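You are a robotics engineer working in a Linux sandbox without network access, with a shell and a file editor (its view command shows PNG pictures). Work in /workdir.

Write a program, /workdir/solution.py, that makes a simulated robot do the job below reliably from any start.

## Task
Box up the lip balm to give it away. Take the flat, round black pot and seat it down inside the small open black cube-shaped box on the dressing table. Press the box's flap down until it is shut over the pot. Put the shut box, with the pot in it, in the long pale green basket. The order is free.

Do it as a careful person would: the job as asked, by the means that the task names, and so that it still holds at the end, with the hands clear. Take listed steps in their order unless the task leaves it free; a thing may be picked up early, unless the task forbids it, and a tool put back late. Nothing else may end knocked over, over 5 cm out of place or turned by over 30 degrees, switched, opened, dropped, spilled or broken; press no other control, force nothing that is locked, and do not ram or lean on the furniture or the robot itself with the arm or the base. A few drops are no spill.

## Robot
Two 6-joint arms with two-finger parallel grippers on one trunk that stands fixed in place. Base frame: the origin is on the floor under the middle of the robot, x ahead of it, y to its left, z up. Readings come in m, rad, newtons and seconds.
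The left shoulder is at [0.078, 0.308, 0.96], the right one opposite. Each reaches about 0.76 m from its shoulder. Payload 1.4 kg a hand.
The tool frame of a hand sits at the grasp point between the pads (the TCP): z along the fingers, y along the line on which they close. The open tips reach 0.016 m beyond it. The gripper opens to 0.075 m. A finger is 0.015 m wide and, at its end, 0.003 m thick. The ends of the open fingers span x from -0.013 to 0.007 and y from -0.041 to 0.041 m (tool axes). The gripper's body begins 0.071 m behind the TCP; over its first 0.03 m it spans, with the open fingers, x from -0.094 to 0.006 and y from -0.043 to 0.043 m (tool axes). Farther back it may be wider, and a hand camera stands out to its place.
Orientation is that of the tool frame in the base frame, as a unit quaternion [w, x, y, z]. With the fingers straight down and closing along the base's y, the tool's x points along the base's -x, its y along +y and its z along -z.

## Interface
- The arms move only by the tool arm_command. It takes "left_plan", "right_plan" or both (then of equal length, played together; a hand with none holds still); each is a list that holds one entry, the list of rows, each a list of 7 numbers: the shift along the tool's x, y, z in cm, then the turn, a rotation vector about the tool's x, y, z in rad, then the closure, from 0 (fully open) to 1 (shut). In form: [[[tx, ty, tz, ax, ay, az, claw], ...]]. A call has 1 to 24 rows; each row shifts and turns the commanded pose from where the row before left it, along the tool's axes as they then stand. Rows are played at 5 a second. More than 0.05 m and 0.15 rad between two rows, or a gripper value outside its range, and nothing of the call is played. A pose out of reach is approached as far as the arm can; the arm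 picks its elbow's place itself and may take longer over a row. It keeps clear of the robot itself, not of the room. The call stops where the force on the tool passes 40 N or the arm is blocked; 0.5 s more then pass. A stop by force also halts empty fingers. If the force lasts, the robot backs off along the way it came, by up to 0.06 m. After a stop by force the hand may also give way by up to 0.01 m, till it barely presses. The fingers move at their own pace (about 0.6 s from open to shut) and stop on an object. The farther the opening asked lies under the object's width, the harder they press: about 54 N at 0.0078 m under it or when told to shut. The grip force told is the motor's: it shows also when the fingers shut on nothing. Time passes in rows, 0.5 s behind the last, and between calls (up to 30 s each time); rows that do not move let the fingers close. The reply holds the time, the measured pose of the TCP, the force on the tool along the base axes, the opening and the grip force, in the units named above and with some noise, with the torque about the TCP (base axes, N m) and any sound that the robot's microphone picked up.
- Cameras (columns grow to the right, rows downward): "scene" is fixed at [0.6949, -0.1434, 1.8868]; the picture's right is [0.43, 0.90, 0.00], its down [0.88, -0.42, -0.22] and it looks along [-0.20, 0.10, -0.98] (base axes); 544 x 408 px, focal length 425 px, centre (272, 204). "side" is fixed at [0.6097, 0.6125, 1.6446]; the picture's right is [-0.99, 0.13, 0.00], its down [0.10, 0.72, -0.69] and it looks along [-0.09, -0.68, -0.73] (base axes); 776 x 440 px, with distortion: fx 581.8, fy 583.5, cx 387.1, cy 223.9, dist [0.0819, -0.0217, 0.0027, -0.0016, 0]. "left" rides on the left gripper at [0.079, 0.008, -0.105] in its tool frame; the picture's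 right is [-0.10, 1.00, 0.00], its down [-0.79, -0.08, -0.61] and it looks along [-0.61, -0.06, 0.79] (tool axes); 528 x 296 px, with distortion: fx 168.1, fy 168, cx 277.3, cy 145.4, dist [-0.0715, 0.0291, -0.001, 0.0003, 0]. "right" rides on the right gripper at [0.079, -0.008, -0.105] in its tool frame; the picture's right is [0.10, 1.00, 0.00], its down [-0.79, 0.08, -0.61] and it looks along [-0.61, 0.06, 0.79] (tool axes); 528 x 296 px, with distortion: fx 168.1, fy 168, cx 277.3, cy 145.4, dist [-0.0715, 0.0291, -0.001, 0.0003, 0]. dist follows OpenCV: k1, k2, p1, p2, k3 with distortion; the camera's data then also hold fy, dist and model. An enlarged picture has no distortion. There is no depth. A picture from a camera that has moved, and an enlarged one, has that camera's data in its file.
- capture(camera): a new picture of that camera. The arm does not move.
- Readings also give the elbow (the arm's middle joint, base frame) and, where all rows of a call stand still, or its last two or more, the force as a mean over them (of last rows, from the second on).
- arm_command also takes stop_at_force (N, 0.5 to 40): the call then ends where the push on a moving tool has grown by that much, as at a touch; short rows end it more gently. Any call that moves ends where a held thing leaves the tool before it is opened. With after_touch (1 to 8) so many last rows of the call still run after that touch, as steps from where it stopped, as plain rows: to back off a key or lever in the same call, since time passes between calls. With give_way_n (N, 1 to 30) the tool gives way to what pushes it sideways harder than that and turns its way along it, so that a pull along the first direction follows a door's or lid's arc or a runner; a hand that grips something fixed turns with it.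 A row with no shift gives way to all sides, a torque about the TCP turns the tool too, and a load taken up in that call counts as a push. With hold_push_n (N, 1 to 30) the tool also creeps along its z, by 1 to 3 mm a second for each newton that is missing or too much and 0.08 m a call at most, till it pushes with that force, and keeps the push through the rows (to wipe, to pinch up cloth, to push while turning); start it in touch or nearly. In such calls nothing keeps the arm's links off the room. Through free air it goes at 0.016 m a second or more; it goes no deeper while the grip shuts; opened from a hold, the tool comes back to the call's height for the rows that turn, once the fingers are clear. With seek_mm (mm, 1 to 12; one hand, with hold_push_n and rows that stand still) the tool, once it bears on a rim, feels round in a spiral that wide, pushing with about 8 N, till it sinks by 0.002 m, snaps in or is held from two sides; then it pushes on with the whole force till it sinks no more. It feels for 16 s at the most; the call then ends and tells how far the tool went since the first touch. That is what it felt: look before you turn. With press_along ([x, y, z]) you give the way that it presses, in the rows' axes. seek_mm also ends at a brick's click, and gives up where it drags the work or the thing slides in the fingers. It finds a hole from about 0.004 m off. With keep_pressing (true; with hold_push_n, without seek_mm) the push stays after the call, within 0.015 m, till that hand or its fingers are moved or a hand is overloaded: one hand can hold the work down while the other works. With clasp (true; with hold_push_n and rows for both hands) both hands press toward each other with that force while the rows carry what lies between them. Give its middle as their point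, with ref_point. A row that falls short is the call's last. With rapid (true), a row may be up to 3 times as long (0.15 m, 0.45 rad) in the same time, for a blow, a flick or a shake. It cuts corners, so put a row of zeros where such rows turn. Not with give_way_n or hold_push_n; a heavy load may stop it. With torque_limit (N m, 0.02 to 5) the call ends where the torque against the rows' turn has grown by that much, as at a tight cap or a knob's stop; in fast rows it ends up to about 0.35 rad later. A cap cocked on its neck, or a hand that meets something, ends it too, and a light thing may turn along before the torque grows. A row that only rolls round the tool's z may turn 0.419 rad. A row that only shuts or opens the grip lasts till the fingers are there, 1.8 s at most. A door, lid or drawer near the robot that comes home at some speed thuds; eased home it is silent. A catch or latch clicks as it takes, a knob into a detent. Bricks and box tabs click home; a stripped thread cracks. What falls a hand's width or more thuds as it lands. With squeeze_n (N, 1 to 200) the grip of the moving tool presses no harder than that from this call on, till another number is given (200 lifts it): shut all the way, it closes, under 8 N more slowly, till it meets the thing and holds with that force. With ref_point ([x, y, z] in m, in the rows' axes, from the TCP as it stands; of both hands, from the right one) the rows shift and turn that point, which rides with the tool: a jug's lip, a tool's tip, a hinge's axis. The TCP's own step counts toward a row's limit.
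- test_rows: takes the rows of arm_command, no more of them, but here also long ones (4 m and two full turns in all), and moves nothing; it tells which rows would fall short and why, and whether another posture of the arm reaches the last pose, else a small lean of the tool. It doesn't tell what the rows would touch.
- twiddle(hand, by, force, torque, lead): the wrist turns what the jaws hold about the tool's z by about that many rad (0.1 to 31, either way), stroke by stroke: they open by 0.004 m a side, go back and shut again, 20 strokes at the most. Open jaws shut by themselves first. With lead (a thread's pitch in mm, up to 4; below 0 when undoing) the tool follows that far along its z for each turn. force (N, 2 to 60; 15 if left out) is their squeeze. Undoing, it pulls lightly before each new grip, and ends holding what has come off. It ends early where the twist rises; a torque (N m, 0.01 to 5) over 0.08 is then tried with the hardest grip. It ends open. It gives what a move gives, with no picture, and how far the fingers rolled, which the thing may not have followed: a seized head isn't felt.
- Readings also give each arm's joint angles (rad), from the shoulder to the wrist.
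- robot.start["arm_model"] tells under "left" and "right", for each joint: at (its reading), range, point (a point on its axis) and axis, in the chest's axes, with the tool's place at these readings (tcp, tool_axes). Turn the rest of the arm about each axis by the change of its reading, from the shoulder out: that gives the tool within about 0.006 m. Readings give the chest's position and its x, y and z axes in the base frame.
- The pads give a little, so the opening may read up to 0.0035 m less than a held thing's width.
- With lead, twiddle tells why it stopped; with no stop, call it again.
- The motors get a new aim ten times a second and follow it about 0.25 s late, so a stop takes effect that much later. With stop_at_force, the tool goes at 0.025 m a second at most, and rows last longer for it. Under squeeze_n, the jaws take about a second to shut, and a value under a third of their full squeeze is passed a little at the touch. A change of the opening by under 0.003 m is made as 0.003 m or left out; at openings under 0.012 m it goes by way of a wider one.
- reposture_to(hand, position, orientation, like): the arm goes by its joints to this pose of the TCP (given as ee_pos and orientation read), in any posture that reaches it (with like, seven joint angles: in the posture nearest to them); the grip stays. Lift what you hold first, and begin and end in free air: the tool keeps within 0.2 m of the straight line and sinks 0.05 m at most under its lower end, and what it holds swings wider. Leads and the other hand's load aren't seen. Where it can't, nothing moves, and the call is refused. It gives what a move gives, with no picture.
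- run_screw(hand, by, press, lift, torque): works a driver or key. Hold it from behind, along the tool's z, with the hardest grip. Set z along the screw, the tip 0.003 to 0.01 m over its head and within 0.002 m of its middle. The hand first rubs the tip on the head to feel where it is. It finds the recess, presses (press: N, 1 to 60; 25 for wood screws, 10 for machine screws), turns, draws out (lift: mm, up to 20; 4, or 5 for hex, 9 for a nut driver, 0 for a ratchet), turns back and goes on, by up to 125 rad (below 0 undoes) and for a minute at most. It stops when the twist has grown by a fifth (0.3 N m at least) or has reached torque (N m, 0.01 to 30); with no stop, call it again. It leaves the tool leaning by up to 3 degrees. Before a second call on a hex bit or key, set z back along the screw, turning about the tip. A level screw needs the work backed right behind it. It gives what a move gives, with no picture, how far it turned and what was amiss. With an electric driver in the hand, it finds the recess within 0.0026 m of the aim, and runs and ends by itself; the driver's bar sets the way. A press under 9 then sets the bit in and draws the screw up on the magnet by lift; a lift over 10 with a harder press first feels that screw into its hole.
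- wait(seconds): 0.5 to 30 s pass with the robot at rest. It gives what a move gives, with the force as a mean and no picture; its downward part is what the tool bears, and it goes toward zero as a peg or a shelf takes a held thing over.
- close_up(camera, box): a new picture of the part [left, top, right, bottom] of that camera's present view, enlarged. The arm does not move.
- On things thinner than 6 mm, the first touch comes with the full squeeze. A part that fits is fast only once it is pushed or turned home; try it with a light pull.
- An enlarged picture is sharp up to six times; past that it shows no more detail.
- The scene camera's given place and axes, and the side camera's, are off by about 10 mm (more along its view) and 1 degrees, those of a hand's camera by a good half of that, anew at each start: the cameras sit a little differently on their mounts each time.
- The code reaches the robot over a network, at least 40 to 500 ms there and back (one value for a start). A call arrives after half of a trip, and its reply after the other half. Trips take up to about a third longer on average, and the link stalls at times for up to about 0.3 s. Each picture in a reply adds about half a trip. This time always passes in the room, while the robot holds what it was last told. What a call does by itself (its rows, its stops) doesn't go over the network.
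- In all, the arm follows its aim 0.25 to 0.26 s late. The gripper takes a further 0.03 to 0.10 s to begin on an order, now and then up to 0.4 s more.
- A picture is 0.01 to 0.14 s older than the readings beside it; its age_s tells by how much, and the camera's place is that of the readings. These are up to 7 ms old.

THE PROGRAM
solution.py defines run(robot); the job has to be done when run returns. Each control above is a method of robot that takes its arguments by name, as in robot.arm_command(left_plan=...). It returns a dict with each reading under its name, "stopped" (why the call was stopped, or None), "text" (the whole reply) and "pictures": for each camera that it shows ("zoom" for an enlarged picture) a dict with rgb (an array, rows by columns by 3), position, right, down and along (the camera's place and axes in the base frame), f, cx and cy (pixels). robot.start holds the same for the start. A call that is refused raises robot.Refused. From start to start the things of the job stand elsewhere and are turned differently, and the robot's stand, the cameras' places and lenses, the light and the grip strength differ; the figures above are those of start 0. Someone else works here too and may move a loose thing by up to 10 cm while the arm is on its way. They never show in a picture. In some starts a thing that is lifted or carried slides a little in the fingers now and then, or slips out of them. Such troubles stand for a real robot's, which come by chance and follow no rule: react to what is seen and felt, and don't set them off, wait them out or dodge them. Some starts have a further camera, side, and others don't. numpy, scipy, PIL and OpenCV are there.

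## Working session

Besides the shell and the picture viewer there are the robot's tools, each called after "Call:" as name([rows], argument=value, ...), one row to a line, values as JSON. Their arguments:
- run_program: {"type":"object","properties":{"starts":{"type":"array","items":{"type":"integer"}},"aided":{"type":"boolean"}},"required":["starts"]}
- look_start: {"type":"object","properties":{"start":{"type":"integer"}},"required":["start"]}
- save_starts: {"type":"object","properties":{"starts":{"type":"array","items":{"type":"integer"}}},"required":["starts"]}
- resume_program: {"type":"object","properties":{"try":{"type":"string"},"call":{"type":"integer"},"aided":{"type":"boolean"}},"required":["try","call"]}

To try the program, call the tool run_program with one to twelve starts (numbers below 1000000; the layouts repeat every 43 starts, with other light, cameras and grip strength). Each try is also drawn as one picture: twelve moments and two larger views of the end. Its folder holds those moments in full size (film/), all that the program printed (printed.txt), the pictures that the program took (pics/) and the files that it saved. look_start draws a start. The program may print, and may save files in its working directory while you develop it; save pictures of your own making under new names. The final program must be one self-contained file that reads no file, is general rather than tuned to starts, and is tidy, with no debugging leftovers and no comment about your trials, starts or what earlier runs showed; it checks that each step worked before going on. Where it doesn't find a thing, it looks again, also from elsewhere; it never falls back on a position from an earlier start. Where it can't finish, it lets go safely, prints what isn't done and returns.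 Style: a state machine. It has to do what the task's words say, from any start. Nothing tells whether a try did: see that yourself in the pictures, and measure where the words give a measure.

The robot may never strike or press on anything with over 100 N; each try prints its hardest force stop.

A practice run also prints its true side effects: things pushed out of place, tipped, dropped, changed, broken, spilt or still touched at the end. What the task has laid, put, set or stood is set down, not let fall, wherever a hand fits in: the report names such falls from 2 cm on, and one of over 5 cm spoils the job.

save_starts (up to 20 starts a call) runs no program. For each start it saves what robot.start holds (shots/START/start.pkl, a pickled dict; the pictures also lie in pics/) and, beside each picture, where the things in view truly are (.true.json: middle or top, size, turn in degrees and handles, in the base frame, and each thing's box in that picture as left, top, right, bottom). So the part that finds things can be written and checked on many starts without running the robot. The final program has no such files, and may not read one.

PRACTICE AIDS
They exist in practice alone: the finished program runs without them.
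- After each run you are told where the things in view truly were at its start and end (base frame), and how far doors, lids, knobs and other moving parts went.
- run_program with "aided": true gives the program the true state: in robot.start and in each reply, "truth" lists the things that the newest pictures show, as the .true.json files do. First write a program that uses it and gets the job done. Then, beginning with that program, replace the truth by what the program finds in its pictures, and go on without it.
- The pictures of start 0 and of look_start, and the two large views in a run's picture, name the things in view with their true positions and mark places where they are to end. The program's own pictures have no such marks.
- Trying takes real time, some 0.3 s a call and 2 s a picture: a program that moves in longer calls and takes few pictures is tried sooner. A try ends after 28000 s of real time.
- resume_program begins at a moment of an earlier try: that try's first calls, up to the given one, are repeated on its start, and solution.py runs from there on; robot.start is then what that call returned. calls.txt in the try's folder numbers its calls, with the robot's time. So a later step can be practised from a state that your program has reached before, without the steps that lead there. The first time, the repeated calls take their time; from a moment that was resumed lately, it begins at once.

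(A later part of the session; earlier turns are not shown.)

```bash
cd /workdir && sed -n 640,1225p solution.py
```

```text
    return view.sample(image, view.project(np.dstack([CELLS, np.full(CELLS.shape[:2], z)])), 0)


def patches(mask):
    """The outlines of a mask's patches, the largest first."""
    found = cv2.findContours(mask.astype("u1"), cv2.RETR_EXTERNAL, cv2.CHAIN_APPROX_NONE)[0]
    return sorted((outline[:, 0] for outline in found), key=cv2.contourArea, reverse=True)


def distances(mask):
    """Each cell's distance from a mask, below 0 inside it."""
    outside, inside = (cv2.distanceTransform(m.astype("u1"), cv2.DIST_L2, 5) for m in (mask == 0, mask != 0))
    return np.where(mask, 0.5 - inside, np.minimum(outside, 200) - 0.5) * CELL


def look_up(field, points):
    """A field over the map's cells, read at any points."""
    cells = np.moveaxis((points[..., :2] - MAP_LOW) / CELL, -1, 0)
    return map_coordinates(field, cells, order=1, mode="nearest")


def roughness(view):
    """How fast the brightness changes, against what grain and soft shadows make."""
    level = np.log(cv2.GaussianBlur(view.tone, (0, 0), 0.9) + 8)
    change = np.hypot(*np.gradient(level))
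    return change / (0.012 + 2.5 * np.median(change[view.tone > np.percentile(view.tone, 60)]))


def greenness(view, blur):
    """How much greener each pixel is than the light ones mostly are."""
    red, green, blue = np.log(cv2.GaussianBlur(view.rgb.astype("f"), (0, 0), blur) + 8).transpose(2, 0, 1)
    tint = green - 0.65 * red - 0.35 * blue
    return (tint - np.median(tint[view.tone > np.percentile(view.tone, 60)])) * (view.darkness() < 0.5)


def table_top(view):
    """How far each cell lies beyond the table's front edge, where floor turns to light top."""
    light = from_above(view, ((greenness(view, 1.2) > -0.07) & (view.darkness() == 0)).astype("f"), TABLE)
    ys = np.linspace(-0.4, 0.4, 100)
    xs, leans = grid(np.arange(0.35, 0.8, 0.002), np.linspace(-0.08, 0.08, 17))
    lines = np.stack(np.broadcast_arrays(xs[:, None] + leans[:, None] * ys, ys), -1)
    steps = sum(look_up(light, lines + [d, 0]) - look_up(light, lines - [d, 0]) for d in (0.003, 0.01, 0.025))
    best = steps.mean(1).argmax()
    return CELLS @ [1, -leans[best]] - xs[best]


def find_rectangle(field, half, bands):
    """Where a rectangle fits a field best. Each band (from, to, weight) runs along its sides."""
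    offsets = np.stack(np.meshgrid(*[np.arange(-45, 46) * CELL] * 2, indexing="ij"), -1)
    best = -np.inf, None
    for yaw in np.radians(np.arange(0, 180, 2)):
        beyond = (abs(offsets @ turn(2, yaw)[:2, :2]) - half).max(-1)
        masks = [((beyond > low) & (beyond < high), weight) for low, high, weight in bands]
        scores = cv2.filter2D(field, -1, sum(mask * weight / mask.sum() for mask, weight in masks))
        if scores.max() > best[0]:
            best = scores.max(), upright(*CELLS.reshape(-1, 2)[scores.argmax()], TABLE, yaw)
    return best


def find_green_basket(view, top):
    tint = np.clip(from_above(view, greenness(view, 1.2), TABLE + 0.04), -0.02, 0.06) * top
    without_holes = cv2.morphologyEx(tint, cv2.MORPH_CLOSE, cv2.getStructuringElement(cv2.MORPH_ELLIPSE, (17, 17)))
    return find_rectangle(without_holes, GREEN_HALF, [(-1, 0, 1), (0, 0.02, -1)])


def find_white_basket(view, top):
    slots = np.clip(from_above(view, roughness(view), TABLE + 0.03), 0, 4) * top
    return find_rectangle(slots, WHITE_HALF, [(-0.018, 0.002, 1), (0.006, 0.02, -0.5), (-0.05, -0.022, -0.5)])


def dark_spots(view, top):
    """Places on the table where something small and black stands."""
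    dark = (from_above(view, view.darkness() * (1 - view.covered), TABLE + 0.025) > 0.25).astype("u1")
    without_glints = cv2.morphologyEx(dark, cv2.MORPH_CLOSE, np.ones((3, 3)))
    for patch in patches(cv2.morphologyEx(without_glints, cv2.MORPH_OPEN, np.ones((5, 5)))):
        middle, size, _ = cv2.minAreaRect(patch)
        if 0.018 < min(size) * CELL and max(size) * CELL < 0.11 and top[round(middle[1]), round(middle[0])]:
            yield np.r_[MAP_LOW + CELL * np.array(middle[::-1]), TABLE]


class Thing:
    """A thing on the map. Its frame lies in the middle of its base."""

    angle, span, freedom = 0.0, 0.09, (0.1, 1e-4)
    spread = np.array([0.0015, 0.0015, 0, 0, 0, 0.02])
    # While it is in doubt which way it faces: how well each quarter turn fits the pictures so far.
    votes = None

    def __init__(self, pose, doubt=0):
        self.pose, self.spread = pose, np.maximum(self.spread, np.array([1, 1, 0, 0, 0, 4]) * doubt)

    @property
    def place(self):
        return self.pose[:3, 3]

    @property
    def peak(self):
        return self.place[2] + max(part.points[:, 2].max() for part in self.shape_at(self.angle))

    def fit(self, view, pose, angle, spread, tilt=0.05):
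        """Find the thing in a view, within about `spread` of a guess."""
        scales = (0.9, 0.95, 1, 1.05, 1.1) if spread > 0.012 else (1,)
        return self.refine(view, match(view, self.shape_at(angle), pose, spread, scales)[1], angle, spread, tilt)

    def refine(self, view, pose, angle, spread, tilt):
        return fit(view, self.shape_at, pose, angle, [2 * spread] * 3 + [tilt, tilt, *self.freedom])


class Pot(Thing):
    """Its angle tells how far it is tipped over: 0 for upright, a half turn for upside down."""

    name, height, top, shape_at = "pot", POT_HEIGHT, POT_HEIGHT, staticmethod(pot_shape)
    spread, freedom = np.array([0.0015, 0.0015, 0, 0, 0, 10]), (1e-4, 1e-4)
    squeezes, give, pivots = (22,), (0.001, 0.001, 0.005, 0.01, 0.01), ()

    def blocks(self):
        return [block(self.pose, [-POT_RADIUS, -POT_RADIUS, 0], [POT_RADIUS, POT_RADIUS, self.top])]

    def fit(self, view, pose, angle, spread, tilt=0.05):
        """Also tells how clearly the dark seam shows where it should, which tells the lid from the base."""
        found = super().fit(view, pose, angle, spread, tilt)
        if found.hits == 0:
            return found
        own = found.pose @ pot_frame(angle)
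        x, y, z = carry(inverse(own), view.pose[None, :3, 3])[0]
        arc = POT_RADIUS * turn(2, np.arctan2(y, x) + np.linspace(-0.8, 0.8, 41))[:, :, 0]
        arcs = arc + (POT_SEAM + np.linspace(-0.003, 0.003, 25))[:, None, None] * UP
        level = np.log(view.sample(view.tone, view.project(carry(own, arcs)), 0) + 5)
        seam = np.median((level[:-8] + level[8:]) / 2 - level[4:-4], 1).max()
        return found._replace(detail=min(2 * seam, 0.25) * (np.hypot(x, y) > abs(z) / 2))


class LyingPot(Pot):
    angle, height, top = np.pi / 2, POT_WIDTH, POT_WIDTH
    spread, freedom = np.array([0.0015, 0.0015, 0, 0, 0, 0.1]), (0.1, 1e-4)


class Box(Thing):
    name, height, top, shape_at = "box", 0.06, BOX_HEIGHT, staticmethod(box_shape)
    angle, span, freedom = FLAP_OPEN, 0.115, (0.1, 0.06)
    # The card keeps a dent from a firm grip, so the fingers meet it slowly; in a light one the box may pivot.
    squeezes, give, pivots = (7.5, 13), (0.005, 0.005, 0.005, 0.06, 0.06), (-0.15, 0.15, -0.3, 0.3)

    def blocks(self):
        return box_blocks(self.pose, self.angle)

    def fit(self, view, pose, angle, spread, tilt=0.05):
        """Also tells how much dark the flap accounts for. Seen edge on, it does not show, so the top
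        must agree too: shut, it is plain with a white label in its middle; open, it is a black hole."""
        found = super().fit(view, pose, angle, spread, tilt)
        if found.hits == 0:
            return found
        whole, body = (view.mask(placed(found.pose, box_shape(a))) for a in (found.angle, 0))
        dark = np.clip((0.57 - view.tone / view.light) / 0.2, -1, 1)
        found = found._replace(detail=dark[whole > (body | view.covered)].sum() / max(body.sum(), 1))
        top, middle = (view.shades(carry(found.pose, square(half, BOX_HEIGHT))) for half in (0.018, 0.006))
        if len(middle) < 200:
            return found
        darkest, median, lightest = np.percentile(top, [10, 50, 75])
        label = np.percentile(middle, 97) > max(0.33, 2.2 * median)
        eye = carry(inverse(found.pose), view.pose[None, :3, 3])[0]
        from_behind = facing(box_shape(found.angle)[-2], eye) > 0.3
        looks_open = darkest < 0.05 and not label and self.angle > 0
        looks_shut = label and (self.angle == 0 or not from_behind)
        if looks_open if found.angle < 0.3 else looks_shut:
            return NO_FIT
        return found._replace(share=found.share + 0.3 * (label and lightest < 1.5 * darkest + 0.05))

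    @staticmethod
    def filled(view, pose):
        """Whether a view from above shows the pot's lid in the black of the open box; None if it cannot tell."""
        lid = carry(pose, square(0.008, POT_HEIGHT))
        shades = view.shades(lid)
        if facing(Part(lid, UP), view.pose[:3, 3]) < 0.8 or not len(shades) or 0.05 < np.median(shades) < 0.09:
            return None
        return np.median(shades) > 0.05


class Basket(Thing):
    name, height, shape_at, span = "basket", 0.08, staticmethod(basket_shape), 0.22
    spread = np.array([0.006, 0.006, 0, 0, 0, 0.04])

    def fit(self, view, pose, angle, spread, tilt=0.05):
        """Goes by tint. The slots and the inside show many edges, so the fit is begun from several places."""
        view.tone, view.light = np.clip(120 - 1600 * greenness(view, 1.5), 20, 140).astype("f"), 125
        starts = pose @ upright(*grid([0, -0.015, 0.015], [0, -0.012, 0.012]), 0, 0)
        fits = [self.refine(view, start, angle, spread, tilt) for start in starts]
        return max(fits + [super().fit(view, pose, angle, spread, tilt)], key=lambda found: found.hits * found.share)

    def holds(self, place):
        return beyond_rim(self.pose, GREEN_HALF, place) < 0


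def square(half, z):
    return corners(*[np.linspace(-half, half, 17)] * 2, [z])


def block(pose, low, high):
    return inverse(pose), (np.array(high) + low) / 2, (np.array(high) - low) / 2


def box_blocks(pose, angle, hollow=False):
    """The box's flap, and its body or just its side walls, as blocks to keep clear of."""
    along, out = flap_axes(angle)
    flap = frame(np.array([along, [0, -1, 0], out]).T, HINGE)
    spans = [(-0.035, WALL_WIDTH - BOX_HALF), (BOX_HALF - WALL_WIDTH, 0.035)] if hollow else [(-BOX_HALF, BOX_HALF)]
    return [block(pose @ flap, [0, -BOX_HALF, -0.002], [FLAP_LENGTH, BOX_HALF, 0.001])] + [
        block(pose, [-BOX_HALF, low, 0], [BOX_HALF, high, BOX_HEIGHT]) for low, high in spans]


def beyond_rim(pose, half, points):
    """How far points lie outside a basket's rim, seen from above."""
    local = abs((points[..., :2] - pose[:2, 3]) @ pose[:2, :2]) - half
    return np.maximum(local[..., 0], local[..., 1])


class Table:
    """The table with its baskets and clutter, as the scene camera shows them."""

    def __init__(self, view):
        self.inward = table_top(view)
        score, pose = find_white_basket(view, self.inward > 0)
        self.others = [(pose, WHITE_HALF)] if score > 1 else []
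        rough = from_above(view, roughness(view) + 9 * view.darkness(), TABLE + 0.01) > 2.5
        self.rough = rough & (self.inward > 0.02) | (from_above(view, np.ones_like(view.tone), TABLE) < 0.5)
        self.basket = self.clutter = None

    @property
    def baskets(self):
        return self.others + ([(self.basket.pose, GREEN_HALF)] if self.basket else [])

    def mark_clutter(self, things):
        """Whatever else shows on the table, besides the baskets and these things."""
        rough = self.rough
        for pose, half in self.baskets:
            rough = rough & (beyond_rim(pose, half, CELLS) > 0.03)
        for thing in things:
            rough = rough & (np.linalg.norm(CELLS - thing.place[:2], axis=-1) > 0.07)
        self.clutter = distances(cv2.morphologyEx(rough.astype("u1"), cv2.MORPH_OPEN, np.ones((2, 2))))

    def floor_at(self, place):
        inside = any(beyond_rim(pose, half, place) < 0 for pose, half in self.baskets)
        return TABLE + BASKET_FLOOR * inside

    def free_around(self, places):
        """How much bare table there is around places."""
        rims = [beyond_rim(pose, half, places) for pose, half in self.baskets]
        return np.min([look_up(self.inward, places), look_up(self.clutter, places), *rims], 0)

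    def gaps(self, points, blocks):
        """How near sets of points (..., n, 3) come to the table, each basket and each block."""
        height = points[..., 2] - TABLE
        gaps = [np.minimum(np.maximum(height, -0.01 - look_up(self.inward, points)),
                           np.maximum(height - 0.02, look_up(self.clutter, points)))]
        for pose, half in self.baskets:
            out = beyond_rim(pose, half, points)
            wall = 0.011 - 0.005 * np.minimum(height / BASKET_HEIGHT, 1)
            gaps.append(np.maximum(np.maximum(out, -out - wall), height - BASKET_HEIGHT))
        for back, middle, half in blocks:
            local = abs(points @ back[:3, :3].T + back[:3, 3] - middle) - half
            gaps.append(np.maximum(np.maximum(local[..., 0], local[..., 1]), local[..., 2]))
        return np.stack([gap.min(-1) for gap in gaps], -1)

    def walls_between(self, eye, place):
        """The walls that lie between an eye and a place in a basket."""
        walls = []
        for pose, half in self.baskets:
            for side, (out, along) in zip(pose @ QUARTERS, [half, half[::-1]] * 2):
                if beyond_rim(pose, half, place) < 0 and carry(inverse(side), eye[None])[0, 0] > out:
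                    walls.append(Part(carry(side, corners([out - 0.009, out], [-along, along], [0, BASKET_HEIGHT]))))
        return walls

    def hidden(self, cameras, place):
        """How much of a small thing is behind a basket's wall or out of view, for each of these cameras."""
        points = place + corners([-0.017, 0.017], [-0.017, 0.017], [0.003, 0.018])
        x, y, z = carry(inverse(cameras), points).T
        rays = points[:, None] + (cameras[:, None, None, :3, 3] - points[:, None]) * np.linspace(0, 1, 40)[:, None]
        walled = self.gaps(rays, [])[..., 1:].min(-1, initial=1) < 0.003
        return (walled | ((abs(x) > 1.3 * z) | (abs(y) > 0.82 * z)).T).mean(1)


# ------------------------------------------------------------------ planning
# A plan's cost grows as reach and clearance get tight; it is infinite where they give out.

SPARE, TIGHT_SPARE, LET_GO = 0.028, 0.011, 0.008
Plan = namedtuple("Plan", "cost arm grip width spare goal", defaults=[np.inf, None, None, None, SPARE, None])
PITCHES = np.radians([10, 20, 25, 30, 35, 40, 45, 50, 55, 60, 65])
ANY_PITCH = np.radians(np.arange(-12, 101, 7))
SWINGS = np.radians(np.arange(-60, 61, 10))
SKEWS = np.radians([0, -10, 10, -20, 20, -30, 30])
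TILTS = np.radians([0, -5, 5, -10, 10, -16, 16])
ONE_MOVE = 1.5
POT_DEPTH = 0.015
POT_HOVER, BOX_HOVER, BASKET_HOVER, SEAT_HOVER = 0.05, 0.035, 0.07, 0.085


def hand_points(opening):
    """Points all over the fingers, the gripper's body and its camera."""
    levels = np.array([16, 13, 7, 1, -5, -11, -20, -29, -38, -50, -62]) / 1000
< truncated lines 300-360 >
...pi / 2, 2.1], [0, 0.012, 0.018])
    return np.vstack([arc[0] + 0.022 * flap_axes(min(angle, np.pi / 2))[1], arc])


class Planner:
    def __init__(self, table):
        self.table, self.placings = table, {}

    def rate(self, arm, poses, points, blocks, hover, plenty=0.012, slack=0):
        """The cost of coming down to each of these poses from `hover` above it."""
        poses = np.stack([arm.above(poses, hover * part) for part in (0, 0.3, 1)], 1)
        cost = pinch(arm.joints_for(poses)[1].min(1), plenty)
        for some in np.array_split(np.flatnonzero(cost < np.inf), len(cost) // 300 + 1):
            gaps = self.table.gaps(carry(poses[some], points), blocks)
            cost[some] += pinch(gaps.min(1) + slack, 0.01).sum(1)
        return cost + (wrap(yaw_of(poses[:, 0]) + np.pi - arm.bearing(poses[:, 0, :3, 3])) / 1.2) ** 2

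    def route(self, arm, goal, points, blocks):
        """Joint angles on the way to a goal, with the shoulder raised no more than it takes to keep clear."""
        best = -np.inf, None
        for first, last in sorted(zip(*grid(*[[0, 0.04, 0.08, 0.13, 0.2, 0.3]] * 2)), key=sum):
            stops = np.array([arm.q, arm.q - SHOULDER * first, goal - SHOULDER * last, goal])
            poses = arm.pose_at(np.vstack([np.linspace(a, b, n) for a, b, n in zip(stops, stops[1:], (5, 40, 5))]))
            gaps = self.table.gaps(carry(poses, points), blocks)
            away = np.linalg.norm(poses[:, None, :2, 3] - poses[[0, -1], :2, 3], axis=-1)
            needed = np.minimum((gaps[[0, -1]] + 0.15 * away[..., None]).min(1), 0.022)
            best = max(best, ((gaps - needed).min(), stops[1:]), key=lambda pair: pair[0])
            if best[0] > -0.002:
                break
        return best[1]

    @staticmethod
    def vantage(arm, place, way):
        """A pose from which the hand's camera has a good view of a place; there are three ways."""
        back, height, pitch, swing = [(0.09, 0.13, 0.5, 0), (0.05, 0.15, 0.3, 0.5), (0.12, 0.12, 0.65, -0.5)][way]
        heading, more = arm.bearing(place) + swing, np.arange(0, 0.3, 0.01)
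        poses = hand_at(place[0] - (back + more) * np.cos(heading), place[1] - (back + more) * np.sin(heading),
                        TABLE + height, heading, pitch + more)
        return poses[np.minimum(arm.joints_for(poses)[1], 0.012).argmax()]

    def lookout(self, arm, pose, thing, hover, blocks):
        """A pose over this one, and much like it, from which the hand's camera has a clear view of a thing.
        Till the thing is seen in its place, the whole hand had best stay higher than it."""
        up, back, nod = grid(np.linspace(0, 0.075, 6), np.linspace(0, 0.06, 5), np.linspace(0, 0.48, 7))
        over, heading = arm.above(pose, hover), yaw_of(pose) + np.pi
        x, y, z = carry(over, FINGERTIP[None])[0]
        poses = hand_at(x - back * np.cos(heading), y - back * np.sin(heading), z + up, heading, pitch_of(over) - nod)
        joints, room = arm.joints_for(poses)
        points = carry(poses, hand_points(arm.opening))
        cost = abs(joints - arm.joints_for(pose)[0]).sum(1) + 4 * self.table.hidden(poses @ arm.mount, thing.place)
        cost += 150 * np.maximum(thing.peak + 0.014 - points[..., 2].min(1), 0)
        return poses[np.argmin(cost + pinch(room, 0.003) + pinch(self.table.gaps(points, blocks), 0.004).sum(1))]

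    def take_pot(self, arm, pot, blocks, headings=None, width=POT_WIDTH):
        """The best grip on the pot for each pitch. Near a wall the fingers open less and reach less far."""
        if headings is None:
            headings = arm.bearing(pot[:3, 3]) - yaw_of(pot) + np.radians(np.arange(-100, 101, 10))
        (heading, pitch), plans = grid(headings, PITCHES), []
        usual, shallow = pot_grip(heading, pitch), pot_grip(heading, pitch, 0.012, 0.004)
        ways = (usual, SPARE, 0, 0), (usual, TIGHT_SPARE, 0, 2), (shallow, TIGHT_SPARE, 0.003, 6)
        for grips, spare, slack, extra in ways:
            points = np.vstack([hand_points(width + spare), hand_points(width + spare / 3)])
            costs = self.rate(arm, pot @ grips, points, blocks, POT_HOVER, slack=slack)
            costs += ((pitch - 0.5) / 0.5) ** 2 + extra
            plans += [Plan(cost, arm, grip, width, spare) for cost, grip in zip(costs, grips)]
        return [cheapest(plans[first::len(PITCHES)]) for first in range(len(PITCHES))]

    def right_pot(self, arm, pot, box):
        """The grip on a fallen pot that lets it be set down best. On its side, it has four ways to be taken."""
        faces = [(face * np.pi / 2 + SKEWS[:3], POT_HEIGHT if face % 2 else POT_WIDTH) for face in range(4)]
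        ways = [way for kind in (faces if isinstance(pot, LyingPot) else [()])
                for way in self.take_pot(arm, pot.pose, box.blocks(), *kind)]
        return cheapest(self.lay_pot(way, pot, box) for way in ways if way.cost < np.inf)

    def lay_pot(self, way, pot, box):
        """Where to set a fallen pot down so nearly upright that it drops onto its base. Failing that, it is
        laid on its side, where it can be stood up next and won't roll toward the edge; or else on its lid."""
        places = corners(np.arange(0.4, 0.7, 0.02), np.arange(-0.5, 0.55, 0.03), [TABLE])
        cramp = pinch(self.table.gaps(places[:, None] + square(0.028, 0.015), box.blocks()), 0.012).sum(1)
        cramp += pinch(look_up(self.table.inward, places) - 0.035, 0.025)
        cramp += 6 * np.linalg.norm(places - pot.place, axis=1)
        spot, swing, pitch = grid(np.flatnonzero(cramp < 10), np.radians(np.arange(-90, 91, 30)), ANY_PITCH)
        R = tool_axes(way.arm.bearing(places[spot]) + swing, pitch)
        own = inverse(way.grip) @ pot_frame(pot.angle)
        lid, middle = R @ own[:3, 2], R @ own[:3] @ [0, 0, POT_HEIGHT / 2, 1]
        tip = np.arccos(np.clip(lid[:, 2], -1, 1))
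        poses = frame(R, places[spot] + np.outer(pot_level(tip), UP) - middle)
        regrips = upright(*places[spot].T, np.arctan2(lid[:, 1], lid[:, 0])) @ pot_grip(0, 0.35)
        rate = partial(self.rate, way.arm, points=hand_points(way.width + SPARE), blocks=box.blocks(), hover=BOX_HOVER)
        cost, lying = pinch(abs(tip - np.pi / 2) - 0.85, 0.4), abs(tip - np.pi / 2) < 0.25
        cost[tip > np.pi / 2] += 25 if isinstance(pot, LyingPot) else np.inf
        cost[lying] = 10 + lid[lying] ** 2 @ [0, 6, 20] + rate(regrips[lying])
        cost += cramp[spot]
        cost[cost < np.inf] += rate(poses[cost < np.inf])
        return way._replace(cost=way.cost + cost.min(), goal=poses[cost.argmin()] @ inverse(way.grip))

    def drag_pot(self, arm, pot, box):
        """How to hold the closed fingers that slide the pot toward its basket's middle, or else toward the arm."""
        aims = [pose[:3, 3] for pose, half in self.table.baskets if beyond_rim(pose, half, pot.place) < 0]
        way = ((aims + [arm.base])[0] - pot.place) * [1, 1, 0]
        way *= 0.04 / max(np.linalg.norm(way), 0.001)
        swing, pitch, lead = grid(SWINGS, PITCHES, [0, 0.2])
        poses = hand_at(*(pot.place + pot.top * UP + np.outer(lead, way)).T, arm.bearing(pot.place) + swing, pitch)
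        cost = sum(self.rate(arm, moved(poses, shift), hand_points(0.002), box.blocks(), POT_HOVER)
                   for shift in (0, way)) + ((pitch - 0.5) / 0.5) ** 2 + 10 * lead
        return Plan(cost.min(), arm, inverse(pot.pose) @ poses[cost.argmin()], 0, 0.002, way)

    def seat_pot(self, arm, box, angle, pitches=PITCHES):
        """The best way down into the box, as a heading in the box's frame, for each pitch."""
        swing, pitch = grid(SWINGS, pitches)
        heading = arm.bearing(box[:3, 3]) + swing - yaw_of(box)
        poses = box @ raised(pot_grip(heading, pitch), BOX_HEIGHT + POT_DEPTH - POT_HEIGHT + 0.002)
        cost = self.rate(arm, poses, hand_points(POT_WIDTH + LET_GO), box_blocks(box, angle)[:1], SEAT_HOVER, 0.02)
        cost[cost < np.inf] += 5 * self.table.hidden(poses[cost < np.inf] @ arm.mount, box[:3, 3])
        cost = (cost + 2 * swing ** 2).reshape(len(SWINGS), -1)
        return cost.min(0), heading.reshape(cost.shape)[cost.argmin(0), 0]

    def pack(self, arm, takings, box, angle):
        seatings = self.seat_pot(arm, box, angle)[0]
        return cheapest(plan._replace(cost=plan.cost + 2 * cost) for plan, cost in zip(takings, seatings))

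    def shut(self, arm, box, angle):
        """How to hold the closed fingers that press the flap down; `grip` is their path."""
        swing, pitch = grid(SWINGS[::2], PITCHES[1:])
        tips = flap_path(angle)
        paths = hand_at(*tips.T, (arm.bearing(box[:3, 3]) + swing - yaw_of(box))[:, None], pitch[:, None])
        points = hand_points(0.002)
        cost = np.maximum(self.rate(arm, box @ paths[:, 0], points, box_blocks(box, angle), BOX_HOVER),
                          self.rate(arm, box @ paths[:, -1], points, [], BOX_HOVER)) + ((pitch - 0.5) / 0.5) ** 2
        return Plan(cost.min(), arm, paths[cost.argmin()])

    def take_box(self, arm, box, angle, blocks, extra=0):
        """The best grip on the box for each face and pitch. From the side, an open
        flap is in the way of a grip across the box, so the front wall is pinched."""
        plans = []
        for face in range(4):
            width = WALL_WIDTH if face % 2 and angle > 0 else BOX_WIDTH
            kinds, liking = box_grips(width)
            grips = upright((width - BOX_WIDTH) / 2, 0, 0, face * np.pi / 2 + SKEWS) @ kinds[:, None]
            cost = self.rate(arm, box @ grips.reshape(-1, 4, 4), hand_points(width + SPARE),
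                             box_blocks(box, angle, width == WALL_WIDTH) + blocks, BOX_HOVER)
            cost = cost.reshape(len(kinds), -1) + (liking + extra)[:, None] + (SKEWS / 0.14) ** 2
            if width == BOX_WIDTH:
                # Fingers that end short of the corner they meet would squeeze the box away.
                corner = BOX_HALF * (abs(np.sin(SKEWS)) - np.cos(SKEWS))
                cost += 5 * pinch(carry(kinds, FINGERTIP[None])[..., 0] - corner, 0.006)
            for c, poses in zip(cost.reshape(len(PITCHES), -1), grips.reshape(len(PITCHES), -1, 4, 4)):
                plans.append(Plan(c.min(), arm, poses[c.argmin()], width))
        return [plan for plan in plans if plan.cost < np.inf]

    def put_in_basket(self, way, drops=(0, 0.012)):
        """Where in the basket the box is best set down when held this way. At the end of its
        reach the hand does not fit in, and lets go a little above the floor."""
        along, side, askew, drop = grid(np.linspace(-0.075, 0.075, 7), np.arange(4) * np.pi / 2,
                                        np.radians([0, -9, 9]), drops)
        goals = self.table.basket.pose @ upright(along, 0, BASKET_FLOOR + drop, side + askew)
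        cost = self.rate(way.arm, goals @ way.grip, laden(way.grip, BOX_WIDTH + LET_GO), [], BASKET_HOVER)
        cost += (drop / 0.007) ** 2
        return way._replace(cost=way.cost + cost.min(), goal=goals[cost.argmin()])

    def put_back(self, way, origin, blocks):
        """Where to set a load down again: where it came from, or on bare table near there."""
        goals = raised(np.concatenate([origin[None], self.stands([], {})[0]]), max(0.005 - tip_height(way.grip), 0))
        far = np.linalg.norm(goals[:, :2, 3] - origin[:2, 3], axis=1) / 0.05
        some = np.argsort(far + pinch(way.arm.joints_for(goals @ way.grip)[1], 0.012))[:60]
        points = laden(way.grip, way.width + LET_GO)
        cost = far[some] + self.rate(way.arm, goals[some] @ way.grip, points, blocks, BOX_HOVER)
        return way._replace(cost=way.cost + cost.min(), goal=goals[some[cost.argmin()]])

    def deliver(self, arm, box):
        if arm not in self.placings:
            grips = box_grips(BOX_WIDTH)[0]
            self.placings[arm] = np.array([self.put_in_basket(Plan(0, arm, grip)).cost for grip in grips])
        if self.placings[arm].min() == np.inf:
            return Plan()
        return cheapest(self.take_box(arm, box, 0, [], self.placings[arm]))

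    @property
    def least_placing(self):
        return min((cost.min() for cost in self.placings.values()), default=0)

    def work_left(self, arms, takings, box, angle):
        """The cost of the rest of the job, were the box to stand here."""
        cost = cheapest(self.pack(arm, takings[arm], box, angle) for arm in takings).cost if takings else 0
        if cost < np.inf and angle > 0:
            cost += cheapest(self.shut(arm, box, angle) for arm in arms).cost
        return cost + cheapest(self.deliver(arm, box) for arm in arms).cost if cost < np.inf else cost

    def stands(self, arms, takings):
        """Poses for the box on bare table, and a rough cost of working on it there."""
        x, y, yaw = grid(np.arange(0.36, 0.75, 0.015), np.arange(-0.4, 0.4, 0.02), np.radians(np.arange(0, 360, 15)))
        poses = upright(x, y, TABLE, yaw)
        places = poses[:, :3, 3]
        free = self.table.free_around(places)
        rough = 2 * pinch(free - 0.037, 0.02) + np.maximum(0.1 - free, 0) * 10
        for arm in arms:
            rough = rough + (np.maximum(np.linalg.norm(places[:, :2] - arm.base[:2], axis=1) - 0.54, 0) / 0.06) ** 2
        if takings:
            packer = min(takings, key=lambda arm: cheapest(takings[arm]).cost)
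            rough = rough + (wrap(yaw - packer.bearing(places)) / 0.7) ** 2
        return poses[rough < 40], rough[rough < 40]

    def move_box(self, arms, takings, box, angle, blocks):
        grips = [plan for arm in arms for plan in self.take_box(arm, box, angle, blocks)]
        return self.best_stand(arms, takings, grips, angle, blocks) if grips else Plan()

    def best_stand(self, arms, takings, grips, angle, blocks):
        """Where to carry the box with one of these grips, for the rest of the job to go best."""
        goals, rough = self.stands(arms, takings)
        estimate = np.array([plan.cost + pinch(plan.arm.joints_for(goals @ plan.grip)[1], 0.012) for plan in grips])
        points, plans = [laden(plan.grip, plan.width + SPARE) for plan in grips], []
        for index in np.argsort(estimate.min(0) + rough)[:600]:
            goal, ways = goals[index], []
            for i in estimate[:, index].argsort()[:5]:
                cost = self.rate(grips[i].arm, (goal @ grips[i].grip)[None], points[i], blocks, BOX_HOVER)[0]
                ways.append(grips[i]._replace(cost=grips[i].cost + cost, goal=goal))
            carrying = cheapest(ways)
            if carrying.cost < np.inf:
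                # A poor stand is no dead end: the box can be moved on from there.
                rest = min(self.work_left(arms, takings, goal, angle), self.least_placing + ONE_MOVE * 3 + rough[index])
                plans.append(carrying._replace(cost=carrying.cost + rough[index] / 2 + rest))
            if len(plans) == 20:
                break
        return cheapest(plans)


# ------------------------------------------------------------------- the job
```

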